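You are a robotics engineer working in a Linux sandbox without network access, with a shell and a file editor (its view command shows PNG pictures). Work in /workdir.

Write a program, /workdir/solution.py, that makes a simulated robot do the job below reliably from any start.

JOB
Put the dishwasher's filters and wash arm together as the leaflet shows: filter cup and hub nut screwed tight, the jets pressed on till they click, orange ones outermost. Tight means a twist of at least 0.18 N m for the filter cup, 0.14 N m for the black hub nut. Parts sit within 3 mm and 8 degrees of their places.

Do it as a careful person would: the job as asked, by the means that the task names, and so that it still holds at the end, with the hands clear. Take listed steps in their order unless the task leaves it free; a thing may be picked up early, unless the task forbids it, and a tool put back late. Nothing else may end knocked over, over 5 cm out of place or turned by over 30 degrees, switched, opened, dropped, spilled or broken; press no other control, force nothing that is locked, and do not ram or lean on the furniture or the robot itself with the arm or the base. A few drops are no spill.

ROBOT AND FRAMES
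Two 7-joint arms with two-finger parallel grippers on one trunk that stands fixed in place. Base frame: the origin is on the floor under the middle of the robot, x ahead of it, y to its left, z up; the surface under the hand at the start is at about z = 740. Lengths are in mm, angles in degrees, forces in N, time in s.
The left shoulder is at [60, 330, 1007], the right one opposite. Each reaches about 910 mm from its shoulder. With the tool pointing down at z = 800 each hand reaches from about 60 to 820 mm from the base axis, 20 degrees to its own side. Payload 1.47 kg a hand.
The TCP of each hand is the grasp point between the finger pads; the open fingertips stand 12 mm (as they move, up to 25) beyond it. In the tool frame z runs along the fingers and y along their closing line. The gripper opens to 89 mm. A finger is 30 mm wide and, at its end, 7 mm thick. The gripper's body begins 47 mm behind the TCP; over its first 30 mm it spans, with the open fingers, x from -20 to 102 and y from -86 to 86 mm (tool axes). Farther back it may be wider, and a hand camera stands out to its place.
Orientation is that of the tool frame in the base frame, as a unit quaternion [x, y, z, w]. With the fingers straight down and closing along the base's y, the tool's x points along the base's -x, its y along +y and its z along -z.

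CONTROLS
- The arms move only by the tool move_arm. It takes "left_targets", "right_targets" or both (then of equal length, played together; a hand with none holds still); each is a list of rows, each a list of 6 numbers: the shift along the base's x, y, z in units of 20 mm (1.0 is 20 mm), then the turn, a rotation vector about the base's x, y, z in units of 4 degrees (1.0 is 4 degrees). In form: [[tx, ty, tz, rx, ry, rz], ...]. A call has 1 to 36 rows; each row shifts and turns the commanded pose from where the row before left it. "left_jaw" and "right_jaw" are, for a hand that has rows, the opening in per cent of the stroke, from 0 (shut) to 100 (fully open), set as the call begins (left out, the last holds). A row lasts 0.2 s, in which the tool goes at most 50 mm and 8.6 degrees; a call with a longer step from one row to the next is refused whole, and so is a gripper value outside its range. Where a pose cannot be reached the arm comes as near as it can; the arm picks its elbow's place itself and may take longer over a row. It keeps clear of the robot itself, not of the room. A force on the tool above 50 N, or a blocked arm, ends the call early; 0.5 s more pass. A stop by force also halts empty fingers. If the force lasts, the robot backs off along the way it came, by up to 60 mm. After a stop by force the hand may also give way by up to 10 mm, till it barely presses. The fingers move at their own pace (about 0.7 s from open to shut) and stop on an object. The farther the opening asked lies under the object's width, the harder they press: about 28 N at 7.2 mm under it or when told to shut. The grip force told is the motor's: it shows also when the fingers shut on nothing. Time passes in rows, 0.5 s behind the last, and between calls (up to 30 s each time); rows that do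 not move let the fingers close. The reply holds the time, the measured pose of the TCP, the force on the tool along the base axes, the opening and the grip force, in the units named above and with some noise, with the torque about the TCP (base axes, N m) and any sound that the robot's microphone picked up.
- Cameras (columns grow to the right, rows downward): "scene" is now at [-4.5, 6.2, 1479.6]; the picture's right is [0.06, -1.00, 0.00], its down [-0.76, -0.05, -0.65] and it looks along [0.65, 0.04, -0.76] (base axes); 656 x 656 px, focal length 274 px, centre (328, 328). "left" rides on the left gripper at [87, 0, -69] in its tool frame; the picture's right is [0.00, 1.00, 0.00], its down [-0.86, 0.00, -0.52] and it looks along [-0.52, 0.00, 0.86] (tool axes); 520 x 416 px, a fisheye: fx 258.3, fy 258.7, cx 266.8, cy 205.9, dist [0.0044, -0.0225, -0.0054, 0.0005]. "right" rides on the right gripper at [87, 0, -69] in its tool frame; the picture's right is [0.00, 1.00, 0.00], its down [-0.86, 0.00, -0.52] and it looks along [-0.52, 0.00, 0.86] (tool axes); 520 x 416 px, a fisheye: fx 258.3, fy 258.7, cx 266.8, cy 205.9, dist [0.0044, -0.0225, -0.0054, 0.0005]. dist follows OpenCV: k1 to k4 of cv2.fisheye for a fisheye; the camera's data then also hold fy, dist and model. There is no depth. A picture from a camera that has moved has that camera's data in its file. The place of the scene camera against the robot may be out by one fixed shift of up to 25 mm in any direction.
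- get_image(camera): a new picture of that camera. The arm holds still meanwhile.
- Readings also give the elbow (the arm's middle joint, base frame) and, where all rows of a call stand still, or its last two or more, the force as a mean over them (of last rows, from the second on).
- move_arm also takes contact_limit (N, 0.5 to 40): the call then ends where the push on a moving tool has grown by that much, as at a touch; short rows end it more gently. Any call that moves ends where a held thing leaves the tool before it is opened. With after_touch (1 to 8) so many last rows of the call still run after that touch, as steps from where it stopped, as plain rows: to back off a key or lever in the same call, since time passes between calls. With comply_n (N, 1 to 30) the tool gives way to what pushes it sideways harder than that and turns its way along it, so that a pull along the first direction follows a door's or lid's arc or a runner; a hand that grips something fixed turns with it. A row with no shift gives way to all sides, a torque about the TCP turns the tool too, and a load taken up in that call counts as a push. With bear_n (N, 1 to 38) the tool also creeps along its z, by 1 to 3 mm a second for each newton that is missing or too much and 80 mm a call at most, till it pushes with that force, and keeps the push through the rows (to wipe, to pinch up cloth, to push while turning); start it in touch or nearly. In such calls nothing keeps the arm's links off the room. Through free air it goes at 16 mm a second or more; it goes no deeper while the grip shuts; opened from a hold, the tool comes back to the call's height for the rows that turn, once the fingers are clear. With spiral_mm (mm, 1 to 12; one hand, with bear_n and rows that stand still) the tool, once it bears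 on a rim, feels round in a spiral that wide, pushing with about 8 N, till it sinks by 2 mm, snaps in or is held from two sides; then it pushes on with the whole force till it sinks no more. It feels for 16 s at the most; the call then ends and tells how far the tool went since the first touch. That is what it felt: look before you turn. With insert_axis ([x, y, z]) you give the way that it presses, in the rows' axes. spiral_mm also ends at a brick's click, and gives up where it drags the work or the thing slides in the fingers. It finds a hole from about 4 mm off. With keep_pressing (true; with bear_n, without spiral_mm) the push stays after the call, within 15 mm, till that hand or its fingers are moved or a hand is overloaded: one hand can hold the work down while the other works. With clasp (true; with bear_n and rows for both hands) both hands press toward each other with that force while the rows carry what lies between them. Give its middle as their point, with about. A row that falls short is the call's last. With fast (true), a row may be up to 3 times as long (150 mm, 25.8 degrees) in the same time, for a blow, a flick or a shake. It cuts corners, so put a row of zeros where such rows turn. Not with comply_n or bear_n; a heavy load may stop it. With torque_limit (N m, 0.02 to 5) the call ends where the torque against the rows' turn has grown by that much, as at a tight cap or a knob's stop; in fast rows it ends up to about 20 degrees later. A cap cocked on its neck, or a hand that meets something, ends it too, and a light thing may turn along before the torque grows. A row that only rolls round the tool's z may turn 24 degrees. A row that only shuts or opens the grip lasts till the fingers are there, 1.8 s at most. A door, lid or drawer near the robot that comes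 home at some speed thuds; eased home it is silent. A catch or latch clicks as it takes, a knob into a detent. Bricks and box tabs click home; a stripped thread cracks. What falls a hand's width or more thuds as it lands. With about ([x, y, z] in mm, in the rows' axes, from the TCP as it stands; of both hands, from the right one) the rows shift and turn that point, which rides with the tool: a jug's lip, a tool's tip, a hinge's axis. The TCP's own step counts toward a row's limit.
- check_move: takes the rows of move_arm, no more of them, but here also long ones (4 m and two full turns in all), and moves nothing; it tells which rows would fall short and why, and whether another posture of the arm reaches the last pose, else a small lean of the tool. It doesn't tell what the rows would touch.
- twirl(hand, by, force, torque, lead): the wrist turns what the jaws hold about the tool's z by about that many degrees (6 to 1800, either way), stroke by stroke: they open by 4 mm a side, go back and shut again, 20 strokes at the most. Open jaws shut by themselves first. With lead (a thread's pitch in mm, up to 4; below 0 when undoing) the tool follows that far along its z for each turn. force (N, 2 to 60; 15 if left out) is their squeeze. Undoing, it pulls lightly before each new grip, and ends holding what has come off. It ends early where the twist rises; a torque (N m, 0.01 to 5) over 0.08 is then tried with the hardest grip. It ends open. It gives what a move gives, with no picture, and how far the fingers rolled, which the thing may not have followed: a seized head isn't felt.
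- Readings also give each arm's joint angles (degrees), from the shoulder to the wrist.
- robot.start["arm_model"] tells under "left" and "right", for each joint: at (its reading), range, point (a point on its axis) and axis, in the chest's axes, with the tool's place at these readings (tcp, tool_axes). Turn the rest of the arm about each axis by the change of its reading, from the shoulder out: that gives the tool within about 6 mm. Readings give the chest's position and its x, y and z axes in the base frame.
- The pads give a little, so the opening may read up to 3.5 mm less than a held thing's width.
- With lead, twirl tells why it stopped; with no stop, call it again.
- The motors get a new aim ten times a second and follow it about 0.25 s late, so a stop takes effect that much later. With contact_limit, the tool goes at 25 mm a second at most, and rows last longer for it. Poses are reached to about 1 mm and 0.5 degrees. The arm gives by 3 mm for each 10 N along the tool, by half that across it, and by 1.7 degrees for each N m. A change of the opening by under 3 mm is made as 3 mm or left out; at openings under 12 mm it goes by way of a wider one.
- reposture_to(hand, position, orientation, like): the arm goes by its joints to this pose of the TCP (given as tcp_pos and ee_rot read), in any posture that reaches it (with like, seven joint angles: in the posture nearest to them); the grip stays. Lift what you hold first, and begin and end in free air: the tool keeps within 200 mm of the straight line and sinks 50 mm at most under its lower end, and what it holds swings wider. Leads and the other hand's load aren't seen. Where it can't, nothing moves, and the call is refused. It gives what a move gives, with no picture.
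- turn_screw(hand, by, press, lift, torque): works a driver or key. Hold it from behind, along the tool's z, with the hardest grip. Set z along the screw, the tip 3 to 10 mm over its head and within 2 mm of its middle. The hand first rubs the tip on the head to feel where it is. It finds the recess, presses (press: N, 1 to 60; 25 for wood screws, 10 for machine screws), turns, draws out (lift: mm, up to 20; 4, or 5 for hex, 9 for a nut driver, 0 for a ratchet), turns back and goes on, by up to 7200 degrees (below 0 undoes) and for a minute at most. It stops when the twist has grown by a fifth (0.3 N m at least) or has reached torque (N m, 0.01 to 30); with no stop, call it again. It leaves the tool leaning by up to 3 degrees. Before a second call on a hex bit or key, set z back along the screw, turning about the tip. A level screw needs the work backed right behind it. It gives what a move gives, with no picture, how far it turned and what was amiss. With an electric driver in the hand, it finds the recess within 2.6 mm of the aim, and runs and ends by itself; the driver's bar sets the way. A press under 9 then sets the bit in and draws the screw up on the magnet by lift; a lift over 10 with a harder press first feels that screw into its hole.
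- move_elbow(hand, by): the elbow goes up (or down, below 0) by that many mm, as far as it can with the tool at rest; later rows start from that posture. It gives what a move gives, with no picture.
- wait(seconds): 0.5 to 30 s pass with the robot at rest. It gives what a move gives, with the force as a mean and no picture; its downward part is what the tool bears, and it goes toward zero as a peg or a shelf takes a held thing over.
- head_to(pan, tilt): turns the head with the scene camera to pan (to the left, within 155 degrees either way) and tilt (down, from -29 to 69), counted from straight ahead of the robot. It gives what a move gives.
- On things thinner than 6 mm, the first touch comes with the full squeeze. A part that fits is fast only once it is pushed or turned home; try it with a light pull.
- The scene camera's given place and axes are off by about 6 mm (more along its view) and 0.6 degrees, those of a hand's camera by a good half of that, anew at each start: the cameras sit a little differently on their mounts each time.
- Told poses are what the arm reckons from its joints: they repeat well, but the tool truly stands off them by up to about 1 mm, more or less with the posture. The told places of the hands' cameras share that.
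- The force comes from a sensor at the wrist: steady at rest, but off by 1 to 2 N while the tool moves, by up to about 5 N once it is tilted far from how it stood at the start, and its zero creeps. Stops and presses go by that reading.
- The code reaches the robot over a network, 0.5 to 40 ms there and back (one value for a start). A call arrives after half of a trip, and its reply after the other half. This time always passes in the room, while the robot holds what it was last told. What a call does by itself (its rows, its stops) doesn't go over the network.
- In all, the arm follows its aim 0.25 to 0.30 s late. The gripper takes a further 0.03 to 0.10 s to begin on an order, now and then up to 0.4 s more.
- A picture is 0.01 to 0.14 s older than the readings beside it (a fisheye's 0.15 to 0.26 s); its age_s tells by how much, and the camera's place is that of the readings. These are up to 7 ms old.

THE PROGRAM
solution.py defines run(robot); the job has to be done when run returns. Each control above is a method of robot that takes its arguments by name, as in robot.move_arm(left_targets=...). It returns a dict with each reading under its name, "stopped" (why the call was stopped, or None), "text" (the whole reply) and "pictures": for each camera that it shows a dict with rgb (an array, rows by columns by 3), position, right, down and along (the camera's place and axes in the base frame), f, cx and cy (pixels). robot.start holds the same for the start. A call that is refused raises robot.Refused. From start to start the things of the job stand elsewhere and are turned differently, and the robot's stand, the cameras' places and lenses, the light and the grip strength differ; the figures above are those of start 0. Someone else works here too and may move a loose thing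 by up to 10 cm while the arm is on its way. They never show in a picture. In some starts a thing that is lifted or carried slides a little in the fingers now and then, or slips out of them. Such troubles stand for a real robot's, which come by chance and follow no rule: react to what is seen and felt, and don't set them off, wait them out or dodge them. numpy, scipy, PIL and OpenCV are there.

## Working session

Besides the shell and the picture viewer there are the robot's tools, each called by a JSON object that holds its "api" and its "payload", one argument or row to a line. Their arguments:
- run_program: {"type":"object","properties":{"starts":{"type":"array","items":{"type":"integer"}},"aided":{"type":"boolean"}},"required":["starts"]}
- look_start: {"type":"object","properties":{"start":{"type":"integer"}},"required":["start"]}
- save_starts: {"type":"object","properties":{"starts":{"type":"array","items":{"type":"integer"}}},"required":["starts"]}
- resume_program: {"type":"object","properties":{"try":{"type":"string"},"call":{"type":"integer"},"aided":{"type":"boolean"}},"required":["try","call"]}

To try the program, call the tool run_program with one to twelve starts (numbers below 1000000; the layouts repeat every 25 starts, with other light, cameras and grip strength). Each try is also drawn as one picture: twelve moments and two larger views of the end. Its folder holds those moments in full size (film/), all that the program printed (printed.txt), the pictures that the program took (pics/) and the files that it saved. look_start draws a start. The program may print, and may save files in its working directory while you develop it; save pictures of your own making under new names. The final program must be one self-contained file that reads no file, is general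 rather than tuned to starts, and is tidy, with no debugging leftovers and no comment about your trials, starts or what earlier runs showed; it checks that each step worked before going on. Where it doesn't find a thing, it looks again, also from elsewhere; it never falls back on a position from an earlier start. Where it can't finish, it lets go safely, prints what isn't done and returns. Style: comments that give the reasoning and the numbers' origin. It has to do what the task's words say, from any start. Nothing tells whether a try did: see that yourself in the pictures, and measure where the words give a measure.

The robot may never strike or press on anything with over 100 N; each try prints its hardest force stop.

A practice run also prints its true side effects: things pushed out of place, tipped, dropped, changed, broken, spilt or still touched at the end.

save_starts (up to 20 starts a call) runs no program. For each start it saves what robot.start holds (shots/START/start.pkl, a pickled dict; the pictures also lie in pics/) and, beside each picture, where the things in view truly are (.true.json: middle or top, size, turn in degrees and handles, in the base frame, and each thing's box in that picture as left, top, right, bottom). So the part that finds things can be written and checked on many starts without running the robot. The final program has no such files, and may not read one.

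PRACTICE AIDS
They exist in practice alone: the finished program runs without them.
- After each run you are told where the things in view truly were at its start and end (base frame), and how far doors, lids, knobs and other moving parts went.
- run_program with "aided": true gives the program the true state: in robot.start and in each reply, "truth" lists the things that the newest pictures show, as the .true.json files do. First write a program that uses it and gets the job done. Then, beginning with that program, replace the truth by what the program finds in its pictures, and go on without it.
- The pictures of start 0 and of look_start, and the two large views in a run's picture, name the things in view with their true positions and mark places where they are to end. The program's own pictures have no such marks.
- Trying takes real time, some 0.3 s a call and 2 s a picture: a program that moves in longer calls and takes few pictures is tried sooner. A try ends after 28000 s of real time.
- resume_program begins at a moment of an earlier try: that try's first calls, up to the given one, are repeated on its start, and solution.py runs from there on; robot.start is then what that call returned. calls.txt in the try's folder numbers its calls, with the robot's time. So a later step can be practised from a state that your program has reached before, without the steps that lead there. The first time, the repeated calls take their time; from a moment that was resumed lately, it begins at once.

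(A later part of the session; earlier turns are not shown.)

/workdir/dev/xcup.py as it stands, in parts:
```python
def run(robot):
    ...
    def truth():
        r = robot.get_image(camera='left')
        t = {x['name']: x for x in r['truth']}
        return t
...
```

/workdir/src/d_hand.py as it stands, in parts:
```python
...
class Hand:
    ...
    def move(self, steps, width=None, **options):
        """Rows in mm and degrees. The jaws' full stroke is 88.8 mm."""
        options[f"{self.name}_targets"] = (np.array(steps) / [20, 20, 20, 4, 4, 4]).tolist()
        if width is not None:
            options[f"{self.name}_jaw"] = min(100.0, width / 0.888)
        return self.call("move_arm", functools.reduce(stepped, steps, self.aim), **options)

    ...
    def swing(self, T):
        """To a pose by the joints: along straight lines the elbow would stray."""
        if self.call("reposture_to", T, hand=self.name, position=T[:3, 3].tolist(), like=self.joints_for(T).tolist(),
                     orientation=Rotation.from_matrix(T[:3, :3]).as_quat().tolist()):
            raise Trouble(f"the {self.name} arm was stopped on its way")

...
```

View /workdir/runs/046_start70/film.png

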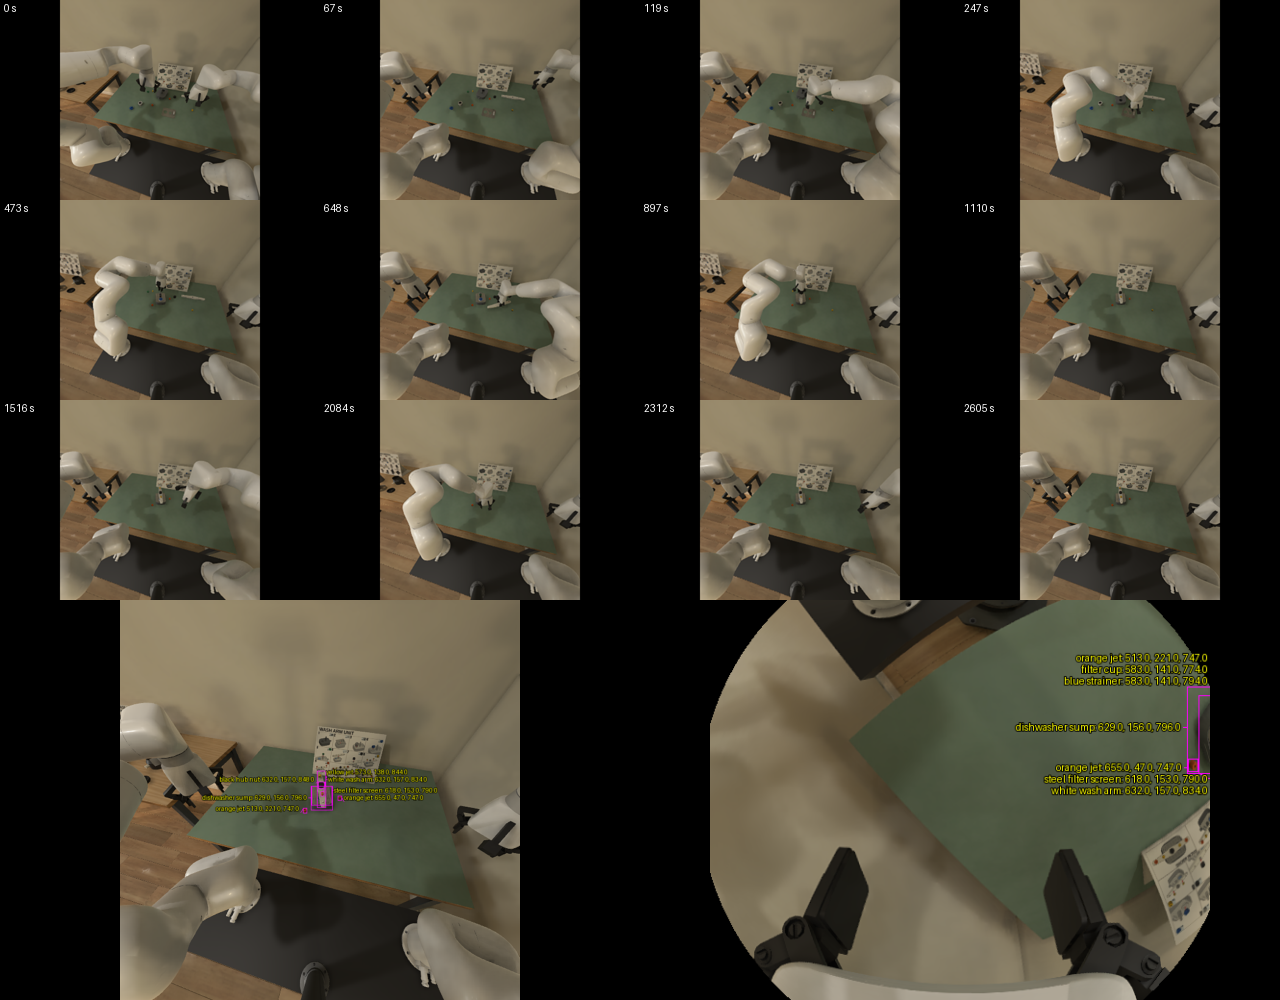

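```bash
cd /workdir/runs/046_start70; ls | head; ls pics | wc -l; ls pics | tail -4; cat pics/$(ls pics | grep json | tail -1) | head -c 900; echo; awk '{print $4}' calls.txt | tr '\n' ' ' | sed 's/reposture_to/R/g; s/move_arm/m/g; s/wait/w/g; s/get_image/I/g' | tr -d ' ' | fold -w 100 | cat -n
```

```text
calls.txt
film
film.png
pics
printed.txt
solution.py
932
995_left.json
995_left.png
998_left.json
998_left.png
{"position": [380.1, 503.5, 1099.6], "right": [0.9669, 0.2553, -0.0001], "down": [0.2185, -0.8274, 0.5173], "along": [0.132, -0.5001, -0.8558], "f": 258.3, "cx": 266.8, "cy": 205.9, "fy": 258.7, "dist": [0.0044, -0.0225, -0.0054, 0.0005], "model": "fisheye", "age_s": 0.214}
     1	RmRwIRwIRwIRwIRwIRwIRwIRwIRwIRwIRwIRwIRmRwIRwIRwIRwIRwIRwIRwIRwIRwIRwIRwIRwIRwIRwIRwIRwIRwIRwIRwIRwI
     2	RRwIRwIRwIRwIRwIRwIRwIRwIRwIRwIRwImRmwImwmRRRRRRRRRRRwmmmRwIRwIRwIRwIRwIRwIRwIRwIRwImRmwImwmRRRRRRRR
     3	RwImmmmmRRRwIRwIRwIRRwIRwIRwImRmwImwmRRRRRRRRRRwImmmmmmmmmmmmmmmmmmmmmmmmmmmmmmmmmmmmRRwIRwIRwIRwIRw
     4	IRwIwIRwIRwImRmwImwmRRRRRRRRRRwImmmmmRRRwIRwIRwIRRwIRwIRwIRwIRRRwIRRRwIwIRRRwIRRRwImRmwImwmRRRRRRRwm
     5	mmRwIRwIRwIwIRwIRwImRmwImwmRRRRRRRwImmmmmRwIRwIRwIRRwIRRRwIRRRwImRmwImwmRRRRRRRRRwmmmRwIRwIRwIRRwIRw
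     6	IRwImRmwImwmRRRRRRRRwImmmmmRwIRwIRwIRRwIRwIRwImRmwImwmRRRRRRRRRwmmmRwIRwIRwIRRwIRwIRwImRmwImwmRRRRRR
     7	RRRRRRwImmmmmmmmmmmmmmmmmmmmmmmmmmmmmmmmmmmmmmmmmmmmmmmmmmmmmmmmmmmmmmmmmmmmmmmRwIRwIRwIRwIRwIRwIRRR
     8	wIRRRwIRwImRRRmwImwmRRRRRRRRRRRwImmwmwmwmwmwmwmmmmmmmmmmmmmmmRwIRwIRwImRmwmwmwmwmwmwmwmwmwmmmmmmmmmm
     9	mmmRwIRwIRwIRRwIRwIRwImRmwImwmRRRwmmmRwIRwIRwIRRwIRwIRwIRRRwIRwIRwImRmwImwmRRRRRRRRRRRRwImmwmwmwmwmw
    10	mwmmmmmmmmmmmmmmmRwIRwIRwImRwIRwIRwIRwIRwIRwIRwIRwIRwIRwIRwIRwIRmRwIRwIRwIRwIRwIRwIRwIRwIRwIRwIRwIRw
    11	IRRwIRwIRwIRwIRwIRwIRwIRwIRwIRwIRwIRwIRwIRRRwIRwImRwIRwIRwIRwIRwIRwIRwIRwIRwIRwIRwIRwIRmRwIRwIRwIRwI
    12	RwIRwIRwIRwIRwIRwIRwIRwIRRwIRwIRwIRwIRwIRwImRwIRwIRwIRwIRwIRwIRwIRwIRwIRwIRwIRwIRmRwIRwIRwIRwIRwIRwI
    13	RwIRwIRwIRwIRwIRwIRRwIRwIRwIRwIRwIRwIRwIRwIRwIRwIRwIRwIRwIRRRwIRwImRRwIRwIRwIRwIRwIRwIRwIRwIRwIRwIRw
    14	IRwIRmRwIRwIRwIRwIRwIRwIRwIRwIRwIRwIRwIRwIRRwIRwIRwIRwIRwIRwIRwIRwIRwIRwIRwIRwIRwIRRRwIRwImRRwIRwIRw
    15	IRwIRwIRwIRwIRwIRwIRwIRwIRwIRmRwIRwIRwIRwIRwIRwIRwIRwIRwIRwIRwIRwIRRwIRwIRwIRwIRwIRwIRwIRwIRwIRwIRwI
    16	RwIRwIRRRwIRwImRRwIRwIRwIRwIRwIRwIRwIRwIRwIRwIRwIRwIRmRwIRwIRwIRwIRwIRwIRwIRwIRwIRwIRwIRwIRRwIRwIRwI
    17	RwIRwIRwIRwIRwIRwIRwIRwIRwIRwIRRRwIRwImRRwIRwIRwIRwIRwIRwIRwIRwIRwIRwIRwIRwIRmRwIRwIRwIRwIRwIRwIRwIR
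    18	wIRwIRwIRwIRwIRRwIRwIRwIRwIRwIRwIRwIRwIRwIRwIRwIRwIRwIRRRwIRwImRRwIRwIRwIRwIRwIRwIRwIRwIRwIRwIRwIRwI
    19	RmRwIRwIRwIRwIRwIRwIRwIRwIRwIRwIRwIRwIRRwIRwIRwIRwIRwIRwIRwIRwIRwIRwIRwIRwIRwIRRRwIRwIRR
```

```bash
cd /workdir; sed -n '884,927p' runs/046_start70/calls.txt | awk '{printf "%s:%s:%s ",$1,$2,substr($4,1,1)}'; echo; ls runs/046_start70/pics | grep png | sort -n | awk -F_ '$1>850 && $1<1060' | tr '\n' ' '; cat > dev/pg.py <<'E'
import sys,cv2,glob,numpy as np
run=sys.argv[1]; ims=[]
for n in sys.argv[2:]:
    f=glob.glob(f'/workdir/runs/{run}/pics/{int(n):03d}_*.png')[0]; im=cv2.imread(f); im=np.clip(im*1.25,0,255).astype('u1')
    cv2.putText(im,n,(5,20),0,0.7,(255,255,255),2); ims.append(im)
while len(ims)%3: ims.append(ims[0]*0)
cv2.imwrite('/tmp/a.png',np.vstack([np.hstack(ims[i:i+3]) for i in range(0,len(ims),3)]))
E
python dev/pg.py 046_start70 888 920 923 926 1005 1008 1011 1043 1049
```

```text
884:1201.9:r 885:1202.9:r 886:1203.9:r 887:1205.5:r 888:1206.5:w 889:1206.5:g 890:1207.7:m 891:1208.9:m 892:1209.9:w 893:1210.7:m 894:1211.7:w 895:1212.6:m 896:1213.6:w 897:1214.3:m 898:1215.4:w 899:1216.9:m 900:1217.9:w 901:1218.7:m 902:1219.7:w 903:1220.9:m 904:1222.0:m 905:1223.2:m 906:1224.3:m 907:1225.5:m 908:1226.7:m 909:1227.8:m 910:1229.0:m 911:1230.1:m 912:1231.3:m 913:1232.4:m 914:1233.6:m 915:1235.0:m 916:1236.1:m 917:1237.4:m 918:1239.9:r 919:1240.9:w 920:1240.9:g 921:1244.1:r 922:1245.1:w 923:1245.1:g 924:1248.2:r 925:1249.2:w 926:1249.3:g 927:1251.1:m 
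865_left.png 868_left.png 871_left.png 876_right.png 879_right.png 882_right.png 887_right.png 900_right.png 903_right.png 906_right.png 910_left.png 913_left.png 917_left.png 922_left.png 925_left.png 928_left.png 933_left.png 950_left.png 982_left.png 985_left.png 988_left.png 992_left.png 995_left.png 998_left.png 1001_left.png 1004_left.png 1007_left.png 1010_left.png 1013_left.png 1016_left.png 1019_left.png 1022_left.png 1026_left.png 1031_right.png 1034_right.png 1037_right.png 1040_right.png 1043_right.png 1046_right.png 1049_right.png 1052_right.png 1055_right.png 1058_right.png Traceback (most recent call last):
  File "/workdir/dev/pg.py", line 4, in <module>
    f=glob.glob(f'/workdir/runs/{run}/pics/{int(n):03d}_*.png')[0]; im=cv2.imread(f); im=np.clip(im*1.25,0,255).astype('u1')
      ~~~~~~~~~~~~~~~~~~~~~~~~~~~~~~~~~~~~~~~~~~~~~~~~~~~~~~~~~^^^
IndexError: list index out of range
```

View /tmp/a.png

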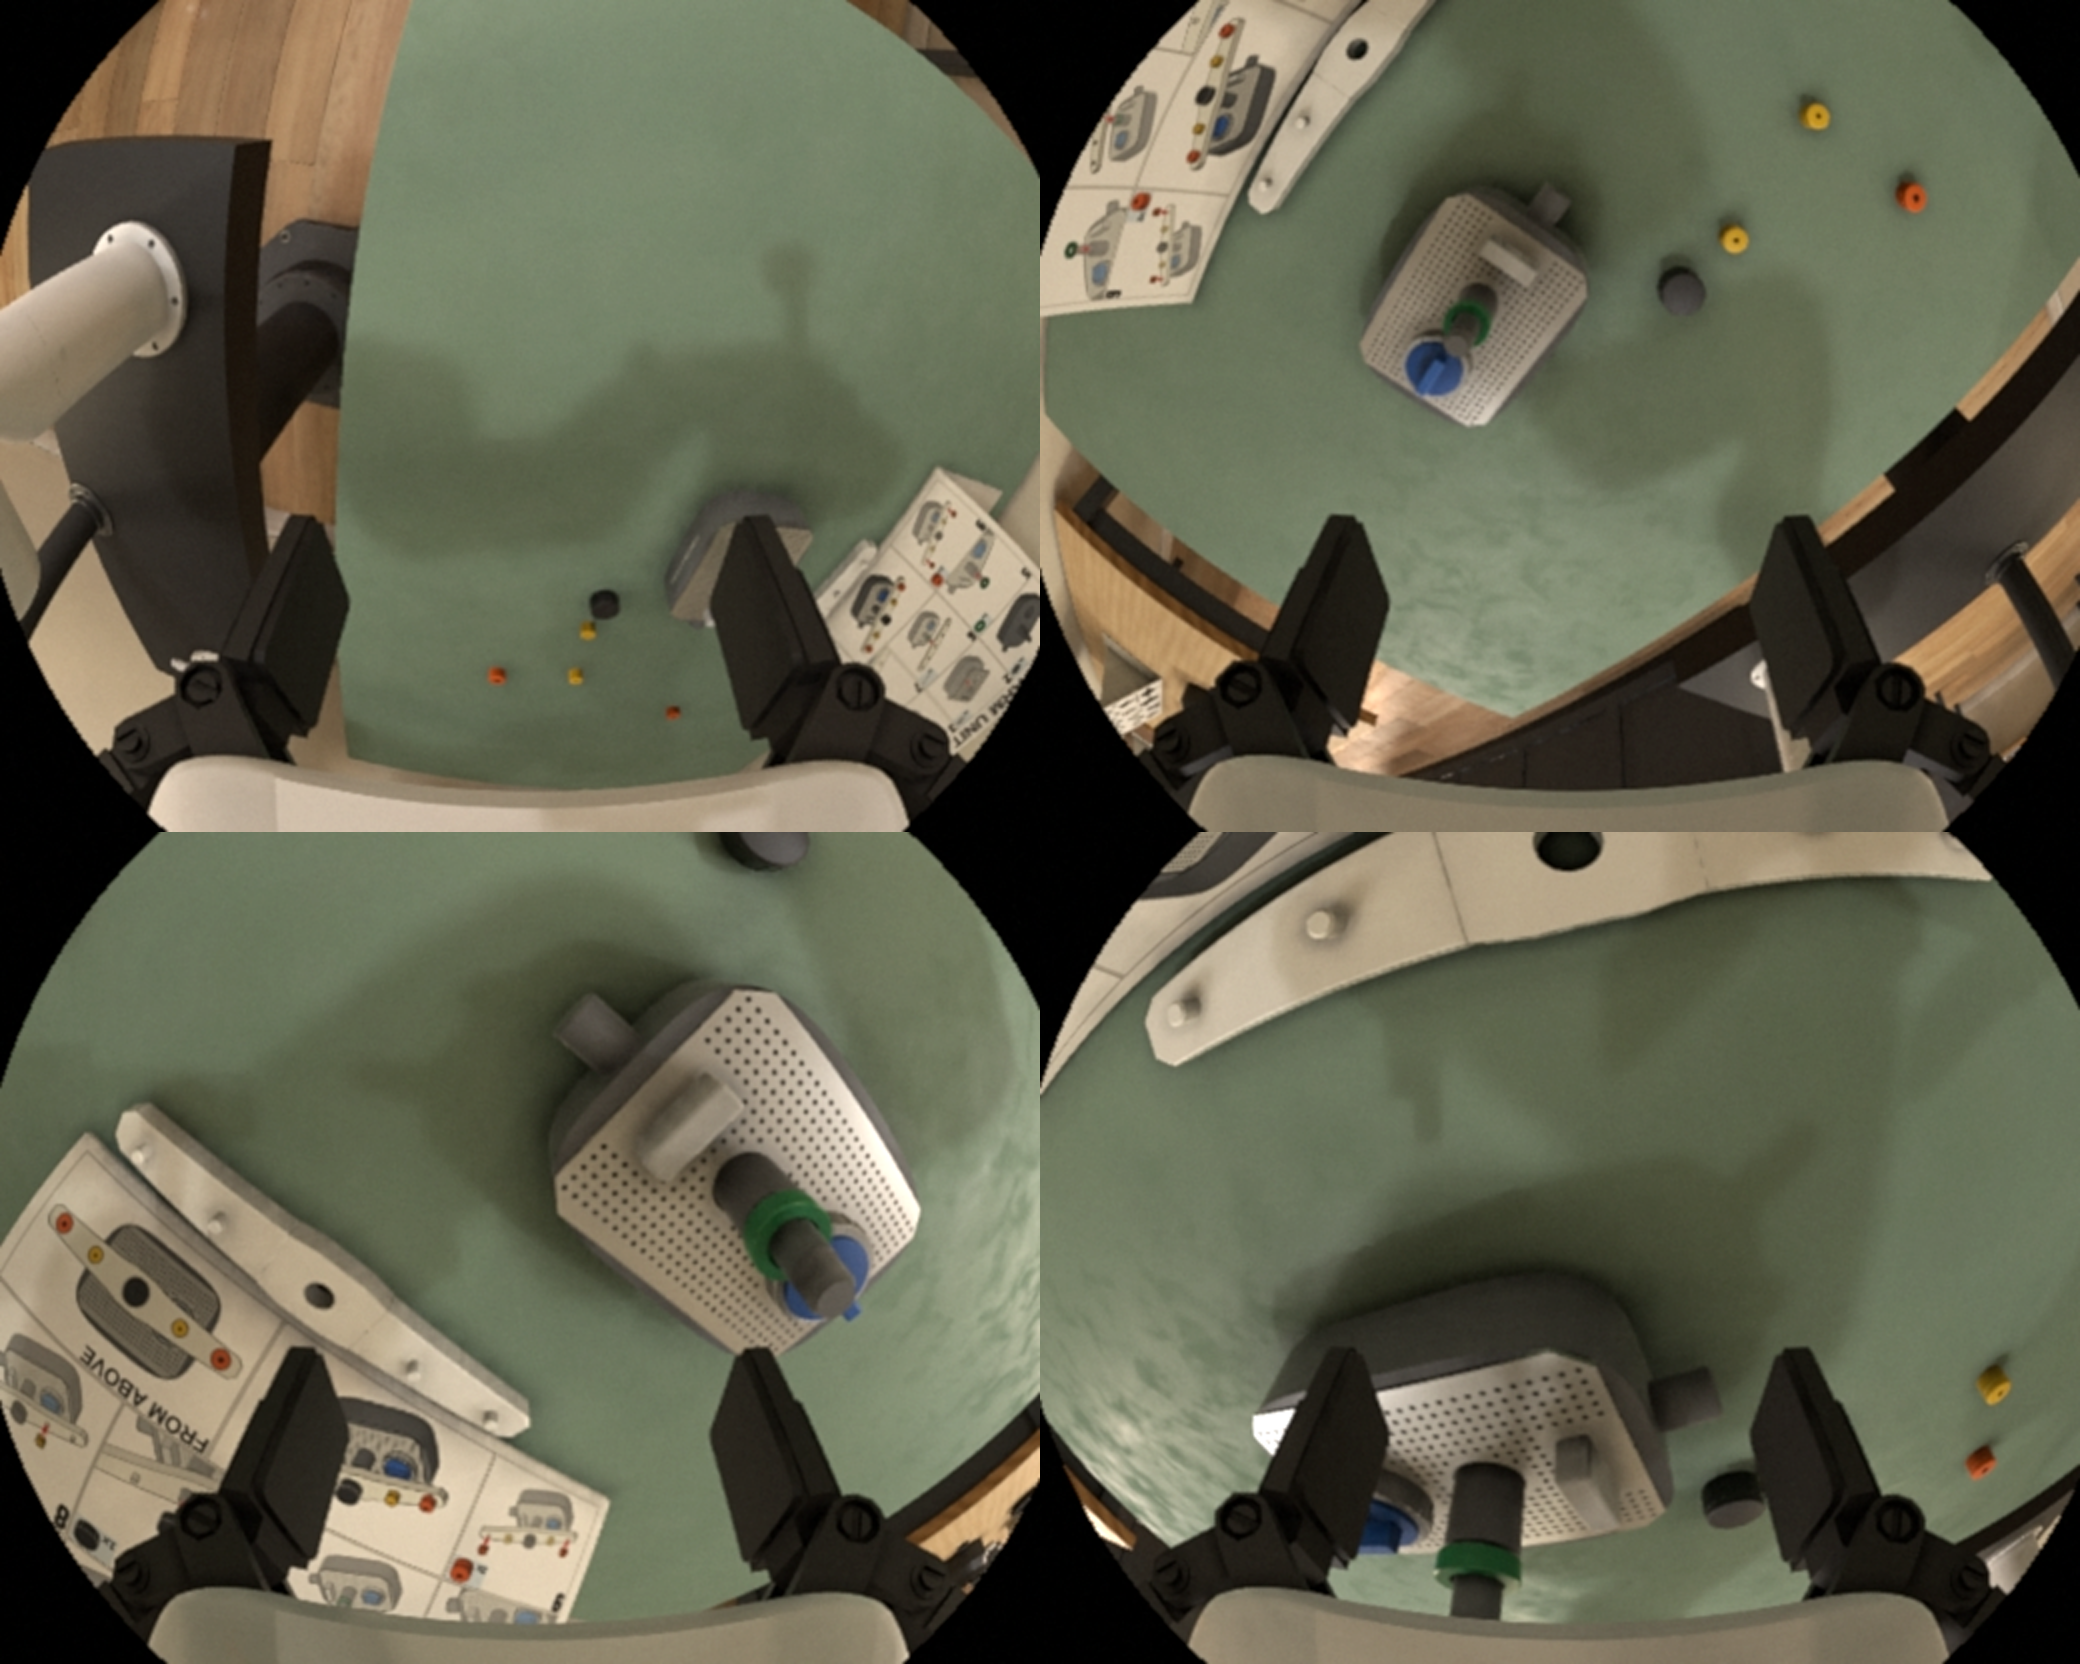

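```bash
cd /workdir; ls runs/046_start70/pics | grep png | sort -n | awk -F_ '$1>1058 && $1<1125' | tr '\n' ' '; a=($(ls runs/046_start70/pics | grep png | sort -n | awk -F_ '$1>1060 && $1<1125{print $1}')); python dev/pg.py 046_start70 950 982 985 988 1010 ${a[3]} ${a[5]} ${a[10]} ${a[14]}
```

```text
1061_right.png 1064_right.png 1068_left.png 1071_left.png 1074_left.png 1078_left.png 1081_left.png 1084_left.png 1087_left.png 1090_left.png 1093_left.png 1096_left.png 1099_left.png 1102_left.png 1105_left.png 1110_left.png 1113_left.png 1117_left.png 1120_left.png 1124_left.png 
```

View /tmp/a.png

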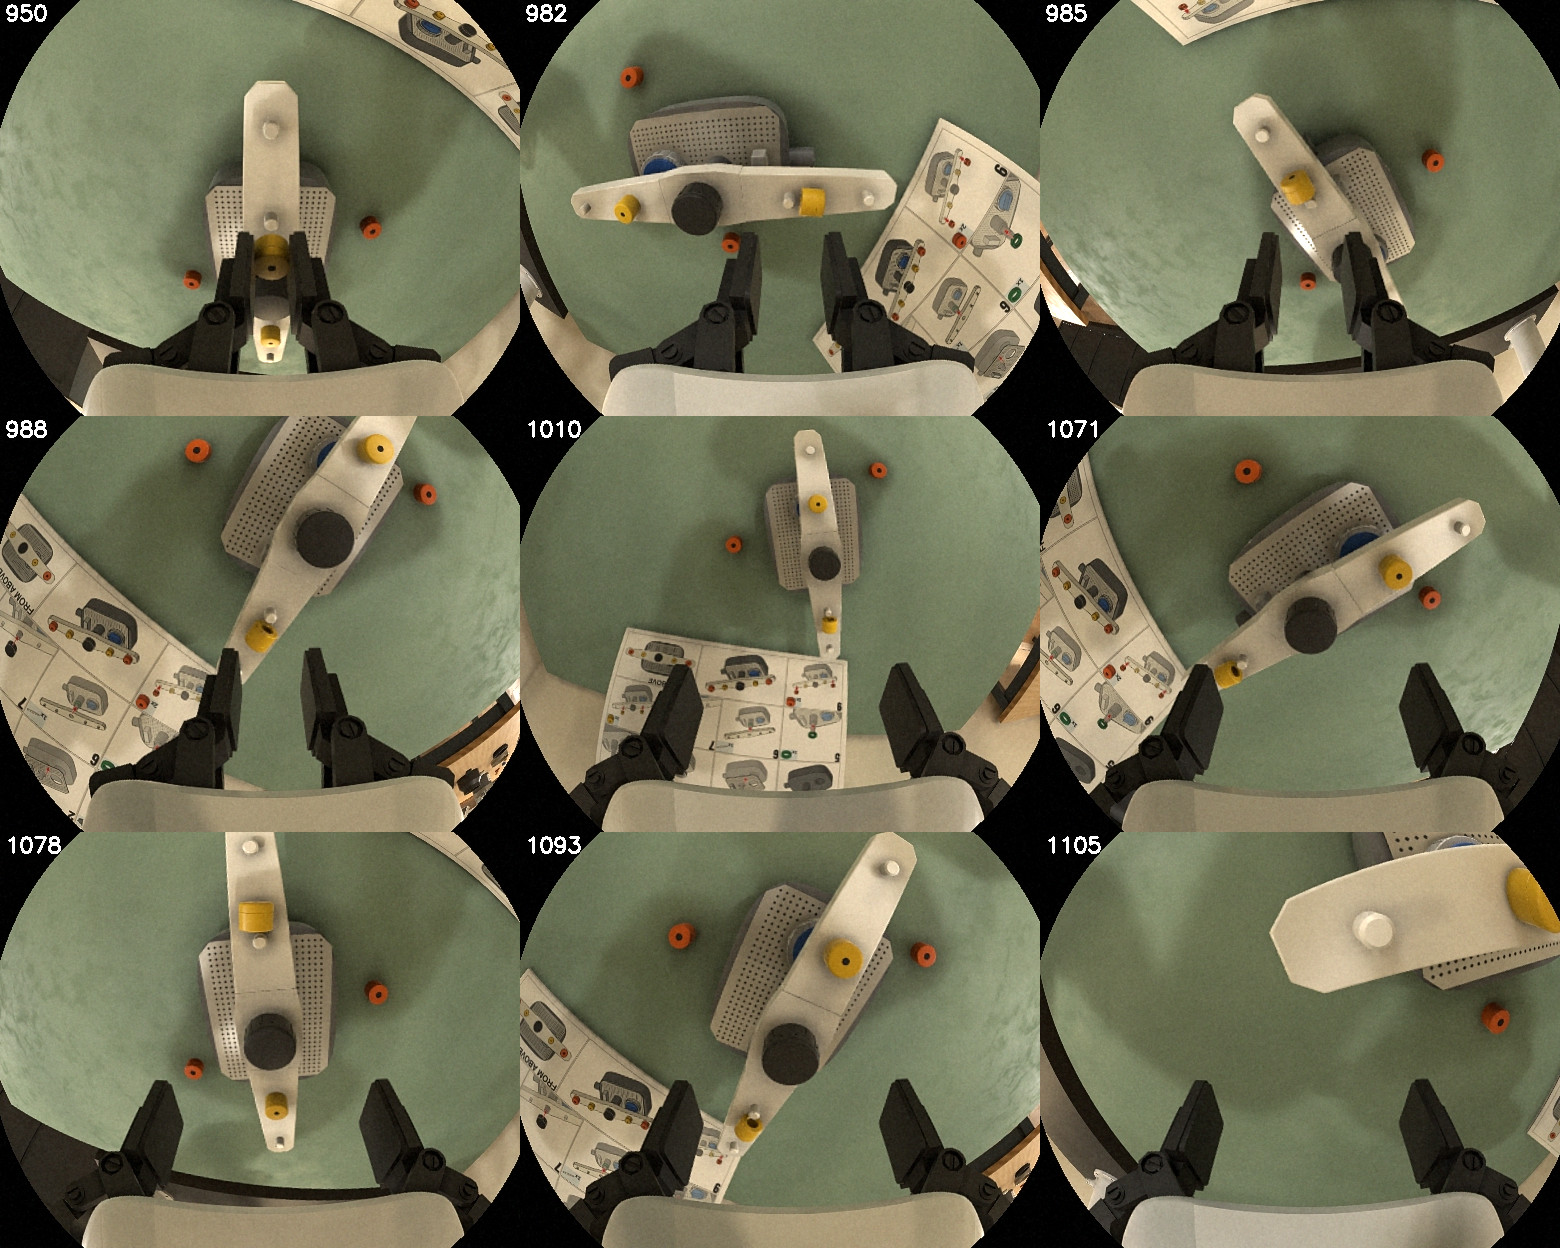

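```bash
cd /workdir; cat src/c_vision.py
```

```text
# ---------------------------------------------------------------- seeing

class Camera:
    """What has been learned about one hand camera."""

    def __init__(self):
        self.mount = np.eye(4)  # its true place, seen from its told place
        self.table = np.zeros(3)  # the table's colour in its pictures


class View:
    """One picture from a hand that was at T with its jaws that wide."""

    def __init__(self, camera, picture, T, width):
        self.camera, self.lens, self.T, self.width = camera, picture, T, width
        self.told = np.eye(4)
        self.told[:3, :3] = np.transpose([picture[axis] for axis in ("right", "down", "along")])
        self.told[:3, 3] = apply(T, [87, 0, -69])
        self.rgb = picture["rgb"].astype(np.float32)
        # Blank out the lens's dark rim, the gripper's body and the fingers.
        self.open = np.zeros(self.rgb.shape[:2], np.uint8)
        cv2.circle(self.open, (round(picture["cx"]), round(picture["cy"])), 245, 1, -1)
        self.open[:6] = self.open[360:] = 0
        for box in finger_boxes(width):
            self.fill(self.open, apply(T, corners([box])), 0)
        self.open = cv2.erode(self.open, np.ones((5, 5)))

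    @property
    def pose(self):
        return self.told @ self.camera.mount

    def distance(self, T):
        return norm((self.pose - T)[:3, 3])

    def project(self, points):
        x, y, z = apply(inv(self.pose), points).T
        off_axis = np.hypot(x, y) + 1e-9
        angle = np.arctan2(off_axis, z)
        scale = angle * np.polyval([*self.lens["dist"][::-1], 1], angle ** 2) / off_axis
        return np.c_[self.lens["cx"] + self.lens["f"] * scale * x, self.lens["cy"] + self.lens["fy"] * scale * y]

    @staticmethod
    def pick(image, pixels):
        """The image's values at these pixels; beyond its border, those of the border."""
        u, v = np.clip(pixels.round(), 0, np.array(image.shape[1::-1]) - 1).astype(int).T
        return image[v, u]

    def shades(self):
        r, g, b = np.log(cv2.GaussianBlur(self.rgb, (0, 0), 0.9) + 4).transpose(2, 0, 1)
        return np.dstack([r - g, b - g, (r + g + b) / 3])

    def labels(self):
        """The nearest of SHADES for each pixel. Brightness counts little: shadows change it."""
        shades = self.shades() - self.camera.table
        return np.argmin([(shades - shade[1:]) ** 2 @ [1, 1, 0.02] for shade in SHADES], 0)

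    def shows(self, colours, pixels=None):
        """Whether these pixels, or else all, have one of the colours."""
        labels = self.labels if pixels is None else self.pick(self.labels, pixels)
        return np.array([shade[0] in colours for shade in SHADES])[labels]

    def fill(self, image, points, value):
        """Paint over the convex body with these corners."""
        return cv2.fillConvexPoly(image, cv2.convexHull(self.project(points).round().astype(np.int32)), value)

    def contrast(self):
        """The picture with its colour tripled: a grey part and the table are equally bright."""
        grey = self.rgb.mean(2, keepdims=True)
        return grey + 3 * (self.rgb - grey)

    def is_open(self, points):
        x, y, z = apply(inv(self.T), points).T
        between = (abs(x) < 30) & (abs(y) < self.width / 2 + 1) & (abs(z - 15) < 25)  # in front of the pads
        return between | (self.pick(self.open, self.project(points)) > 0)

    def clear_edges(self, thing, others):
        """The thing's edges in plain view: points, tangents, and the pixels free around each."""
        eye = self.pose[:3, 3]
        points, tangents, itself = thing.kind.edges(apply(inv(thing.T), eye))
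        world = apply(thing.T, points)
        free, met = np.full((2, len(points)), np.inf)
        for other in others:
            if other.kind is not LEAFLET and apart(other.T, thing.T) < other.kind.radius + thing.kind.radius + 90:
                met = np.minimum(met, other.entry(eye, world))
                rivals = apply(other.T, other.kind.edges(apply(inv(other.T), eye))[0])
                rivals = rivals[thing.entry(eye, rivals) > 0.99]
                free = np.minimum(free, cdist(self.project(world), self.project(rivals)).min(1, initial=np.inf))
        # An outline against the part itself has no contrast, and one far off is a blur.
        keep = (met > 0.99) & ((met < itself) | (itself == np.inf)) & (norm(world - eye, axis=1) < 520)
        keep &= self.is_open(world)
        return points[keep], tangents[keep], free[keep]

    def match_edges(self, T, points, tangents, reach):
        """Seek the strongest edge within `reach` pixels across each edge of a part at T.

        Gives the points that have one, the pixels where it lies and its normals.
        """
        pixels = self.project(apply(T, points))
        along = self.project(apply(T, points + 0.1 * tangents)) - pixels
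        along /= norm(along, axis=1)[:, None]
        across = along[:, ::-1] * [1, -1]
        steps = np.arange(-reach - 4, reach + 4.1, 0.5)  # 4 more pixels for the smoothing
        lines = pixels[:, None] + steps[:, None] * across[:, None]
        profiles = np.mean([cv2.remap(self.contrast, (lines + k * along[:, None]).astype(np.float32), None,
                                      cv2.INTER_LINEAR) for k in (-1, 0, 1)], 0)
        slopes = norm(ndimage.gaussian_filter1d(profiles, 2.2, axis=1, order=1), axis=2)
        best = slopes[:, 8:-8].argmax(1) + 8
        before, peak, after = (slopes[np.arange(len(best)), best + k] for k in (-1, 0, 1))
        good = (peak > np.maximum(before, after)) & (peak > 2.5)  # 2.5 lies above the grain
        shift = steps[best] + 0.25 * (before - after) / np.minimum(before - 2 * peak + after, -1e-9)
        return points[good], (pixels + shift[:, None] * across)[good], across[good]


ON_TABLE = [5, 5, 0.7, 0, 0, 20]  # the told height of a hand is good to about 0.7 mm
ON_SIDE = [5, 5, 0.7, 10, 10, 20]  # a part that lies on its side can roll
ANYHOW = [5, 5, 5, 10, 10, 20]
WIDE, NARROW = (8, 5, 3, 2, 2), (4, 3, 2, 2)  # how many pixels far each round of a fit seeks edges
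GOOD_FIT = 0.5  # a true fit meets 0.7 to 0.95 of its edges, a false one about 0.2
FAIR_FIT = 0.3  # enough in a picture from between the fingers, whose shadow hides edges


def fit(things, views, slack, reaches=WIDE, others=(), camera=None):
    """Move the things till their edges lie on those in the views.

    `slack` tells how far each may go: along x, y, z and about them, in base axes.
    A camera, if given, has its mount fitted too. Gives the share of edges met.
    """
    count = 6 * len(things)
    slacks = np.r_[np.tile(slack, len(things)), [5, 5, 5, 1, 1, 1] if camera else [0] * 6] + 1e-4
    gone = np.zeros(count + 6)
    edges = [(view, i, thing, *view.clear_edges(thing, others)) for view in views for i, thing in enumerate(things)]
    for reach in reaches:
        misses, slopes, tried = [np.zeros(0)], [np.zeros((0, count + 6))], 0
        for view, i, thing, points, tangents, free in edges:
            # Farther than a third of its radius, a small part's bore would be taken for its outline.
            near = min(reach, max(2, round(thing.kind.radius / 3 * view.lens["f"] / view.distance(thing.T))))
            alone = (free > near + 4) | thing.kind.vivid  # else another part's edge would be taken for this one
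            if not alone.any():
                continue
            tried += alone.sum()
            points, pixels, across = view.match_edges(thing.T, points[alone], tangents[alone], near)
            world, eye = apply(thing.T, points), view.pose
            misses.append(((view.project(world) - pixels) * across).sum(1))
            pull = np.transpose([((view.project(world + step) - pixels) * across).sum(1) - misses[-1]
                                 for step in 0.01 * np.eye(3)]) / 0.01
            slope = np.zeros((len(points), count + 6))
            slope[:, 6 * i:6 * i + 6] = np.c_[pull, np.radians(np.cross(world - thing.T[:3, 3], pull))]
            slope[:, count:] = -np.c_[pull @ eye[:3, :3], np.radians(np.cross(world - eye[:3, 3], pull)) @ eye[:3, :3]]
            slopes.append(slope)
        misses, slopes, step = np.concatenate(misses), np.vstack(slopes), np.zeros(count + 6)
        for scale in (reach / 2, reach / 4, reach / 6):  # edges far off are other things' edges
            weights = 1 / (1 + ((misses + slopes @ step) / max(scale, 0.4)) ** 2)
            step = np.linalg.solve(slopes.T * weights @ slopes + np.diag(slacks ** -2.0),
                                   -slopes.T @ (weights * misses) - gone / slacks ** 2)
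        gone += step
        for i, thing in enumerate(things):
            thing.T = stepped(thing.T, step[6 * i:6 * i + 6])
        if camera:
            camera.mount = camera.mount @ nudge(step[count:])
    return (abs(misses + slopes @ step) < 0.8).sum() / max(tried, 12)


CELL = 3.0
XS, YS = np.arange(90, 1150, CELL), np.arange(-800, 850, CELL)


def plan_view(views, z, *palettes):
    """For each palette, a map of the share of views that show it at height z."""
    sums = np.zeros((len(palettes) + 1, len(XS), len(YS)), np.float32)
    for view in views:
        x, y, height = view.pose[:3, 3] - [0, 0, z]
        slant = np.hypot(*np.ix_(XS - x, YS - y)) / height
        i, j = np.nonzero(slant < 1.7)  # flatter than 30 degrees shows too little
        pixels = view.project(np.c_[XS[i], YS[j], np.full(len(i), z)])
        weight = view.pick(view.open, pixels) / (1 + slant[i, j] ** 2) ** 2
        sums[:, i, j] += [weight] + [weight * view.shows(colours, pixels) for colours in palettes]
    return sums[1:] / (sums[0] + 0.01)


def stamp(outline, size):
    """The outline filled in on a patch of map cells."""
    patch = np.zeros((2 * size + 1, 2 * size + 1), np.uint8)
    sixteenths = (outline[:, 1::-1] / CELL + size) * 16
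    return cv2.fillConvexPoly(patch, sixteenths.round().astype(np.int32), 1, shift=4)


def table_top(bare):
    """The outline of the largest patch in a map of the table's colour."""
    patches = ndimage.label(ndimage.binary_opening(bare > 0.5, iterations=4))[0]
    i, j = np.nonzero(patches == np.bincount(patches[patches > 0], minlength=1).argmax())
    return cv2.convexHull(np.c_[XS[i], YS[j]].astype(np.float32))[:, 0]


def candidates(kind, views, colours, known=()):
    """Poses on the table, best first, where these colours have the part's outline."""
    main = kind.blocks[0]
    own, bare = plan_view(views, TABLE + main.top, colours, ["table"])
    size = int(kind.radius / CELL) + 6
    best, yaws = np.zeros_like(own), np.zeros_like(own)
    for yaw in range(-20, 21) if kind is LEAFLET else range(0, 180 if kind.radius > 30 else 1, 4):
        face = stamp(apply(pose(yaw=yaw), at_height(main.outline, 0)), size)
        around = cv2.dilate(face, np.ones((9, 9))) - cv2.dilate(face, np.ones((3, 3)))
        if kind is LEAFLET:
            around[size + 12:] = 0  # no table shows behind it
        score = cv2.filter2D(own, -1, face / face.sum()) * cv2.filter2D(bare, -1, around / around.sum())
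        yaws[score > best] = yaw
        best = np.maximum(best, score)
    peaks = np.argwhere((best == ndimage.maximum_filter(best, 7)) & (best > 0.25))
    found = [pose(XS[i], YS[j], TABLE, yaws[i, j]) for i, j in sorted(peaks, key=lambda p: -best[tuple(p)])]
    edge = table_top(bare)
    return [T for T in found if cv2.pointPolygonTest(edge, T[:2, 3].tolist(), True) > 25
            and not any(thing.covers(T[:3, 3], 3) for thing in known)]


def lying(kind, T, tilt, views):
    """The likeliest poses on the table in which the part, tilted so far, makes the patch of colour at T."""
    spins = range(0, kind.period or 1, 180 if kind.radius > 30 else 30 if tilt else 15)
    if not tilt:
        return [pose(*T[:2, 3], TABLE, yaw_of(T) + spin) for spin in spins]
    shifts, rated = np.mgrid[-9:10:3, -9:10:3, 0:1].reshape(3, -1).T, []
    core = 0.85 * kind.skin[::3] + 0.15 * kind.waist  # well within the outline, if the pose is right
    for yaw, spin in itertools.product(range(0, 360, 15 if tilt < 180 else 360), spins):
        turned = pose(yaw=yaw, pitch=tilt) @ pose(yaw=spin)
        P = pose(*T[:2, 3] - apply(turned, kind.skin).mean(0)[:2], TABLE - kind.lowest(turned)) @ turned
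        points = (apply(P, core) + shifts[:, None]).reshape(-1, 3)
        shown = sum(view.shows(kind.colours, view.project(points)) for view in views).reshape(len(shifts), -1).sum(1)
        rated.append((shown.max(), pose(*shifts[shown.argmax()]) @ P))
    return [P for _, P in sorted(rated, key=lambda rating: -rating[0])[:6]]


def best_fit(kind, starts, views, others, slack=None):
    """The part as it fits best from one of these poses, and the share of its edges that it meets."""
    def rate(T):
        thing = Thing(kind, T)
        share = fit([thing], views, slack or (ON_SIDE if abs(T[2, 2]) < 0.99 else ON_TABLE), others=others)
        if any(other.buries(apply(thing.T, kind.skin)).mean() > 0.15 for other in others):
            return -math.inf, thing, 0
        edges = sum(len(view.clear_edges(thing, others)[0]) for view in views)
        return (share - 0.4) * edges, thing, share  # edges met speak for a pose, the rest against it

    return max(map(rate, starts), key=lambda rating: rating[0])[1:]


def find(kind, views, known, guesses=()):
    """A part of this kind that is on the table, upright or fallen over, and is none of the known things."""
    for T in [*guesses, *candidates(kind, views, kind.colours, known)[:3]]:
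        near = views
        if kind.tilts:  # a small part; the lens's dark rim could be taken for it
            around = apply(pose(*T[:3, 3]), at_height(circle(kind.radius + 15), 10))
            near = sorted(views, key=lambda view: view.distance(T) / (view.is_open(around).mean() + 0.01))[:6]
        for tilts in {0, 180} & {0, *kind.tilts}, {0, *kind.tilts}:
            thing, share = best_fit(kind, [P for tilt in tilts for P in lying(kind, T, tilt, near)], near, known)
            if share > 0.7 or not kind.tilts:
                break
        if share > GOOD_FIT:
            return thing
    return None


def clues(kind, view, known):
    """Two pictures of what speaks for a part that is none of the known things: its colour, and edges.

    An edge is a complex number with twice the angle of its normal, so that both of its senses count alike.
    """
    own = view.shows(kind.colours)
    colour = np.where(own, 1.0, -1.0)
    # Smoothed so far, the screen's holes make no edges.
    down, right = (ndimage.gaussian_filter(view.contrast, (2, 2, 0), order) for order in ((1, 0, 0), (0, 1, 0)))
    edges, new = ((right + 1j * down) ** 2).sum(2), view.open.copy()
    for thing in known:
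        body = np.zeros(own.shape, np.uint8)
        for block in thing.kind.blocks:
            view.fill(body, apply(thing.T, block.skin()), 1)
        there = (body > 0) & view.shows(thing.kind.colours)
        colour[there] = np.where(own[there], 0, -0.3)  # the thing has that colour too, or may hide the part
        for pixel in view.project(apply(thing.T, view.clear_edges(thing, [])[0])):
            cv2.circle(new, pixel.round().astype(int).tolist(), 4, 0, -1)
    return cv2.GaussianBlur(colour * view.open, (0, 0), 1.5), new * edges / (abs(edges) + 25)


def find_perched(kind, views, known, T):
    """A part near T that has come to rest anyhow on other things.

    A swarm of random poses gathers, round by round, where the clues are strongest; an edge fit then decides.
    """
    def rate(places, turns):
        world = (points - middle) @ turns.inv().as_matrix() + places[:, None]
        scores = -2.0 * (world[:, :40, 2] < TABLE - 2).mean(1)
        for thing in known:
            if thing.kind is SUMP:
                scores -= 2 * thing.buries(world[:, :12].reshape(-1, 3)).reshape(len(world), -1).mean(1)
        for view, (colour, edges) in zip(views, pictures):
            body, rim, beside = np.split(view.project(world.reshape(-1, 3)).reshape(len(world), -1, 2), 3, 1)
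            normals = (beside - rim) @ [1j, -1]
            crossing = (view.pick(edges, rim).T * abs(normals) ** 2 / (normals ** 2 + 1e-9)).real
            scores += (view.pick(colour, body).T + crossing).mean(1) / len(views)
        return scores

    def gather(tilt, reach, count=1500):
        bounds = [*T[:2, 3] - reach, TABLE + 4], [*T[:2, 3] + reach, TABLE + 120]
        places = random.uniform(*bounds, (count, 3))
        turns = Rotation.from_euler("ZYZ", random.uniform(0, [360, tilt, 360], (count, 3)), degrees=True)
        for spread in np.geomspace(12, 0.7, 16):
            best = np.argsort(-rate(places, turns))[:count // 15].repeat(15)
            P = pose(*places[best[0]]) @ nudge([0, 0, 0, *turns[best[0]].as_rotvec(degrees=True)])
            places = np.clip(places[best] + random.normal(0, spread, (count, 3)), *bounds)
            twists = random.normal(0, spread / kind.radius, (count, 3)) * [tilt > 0, tilt > 0, 1]
            turns = Rotation.from_rotvec(twists) * turns[best]
        flip = pose(pitch=180) if kind.tilts else pose(yaw=180)  # it looks much the same the other way round
        return [P @ pose(*-middle), P @ flip @ pose(*-middle)]

    random = np.random.default_rng()
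    known = [thing for thing in known if thing.kind is not LEAFLET and apart(thing.T, T) < 350]
    pictures, middle = [clues(kind, view, known) for view in views], kind.skin.mean(0)
    rims = random.choice(np.vstack([np.c_[at_height(block.middles, block.top), block.along]
                                    for block in kind.blocks[:1] + kind.rims]), 40)
    points = np.vstack([random.choice(kind.skin, 40), rims[:, :3], rims[:, :3] + rims[:, 3:]])
    # From a low carry most parts land upright; the long, flat ones never tilt far.
    most = max(kind.tilts, default=25) + 20
    starts = [P for tilt, reach in itertools.product((0, most / 2, most), (40, 120)) for P in gather(tilt, reach)]
    thing, share = best_fit(kind, [T] + [P for P in starts if tilt_of(P) < most], views, known, ANYHOW)
    shown = np.mean([view.shows(kind.colours, view.project(apply(thing.T, kind.skin))) for view in views])
    note("  perched", kind.name, share, shown, where(thing.T), "tilt", tilt_of(thing.T))  #DBG
    return thing if share > 0.6 and shown > 0.2 else None  # of so many poses, a false one can meet half its edges
```

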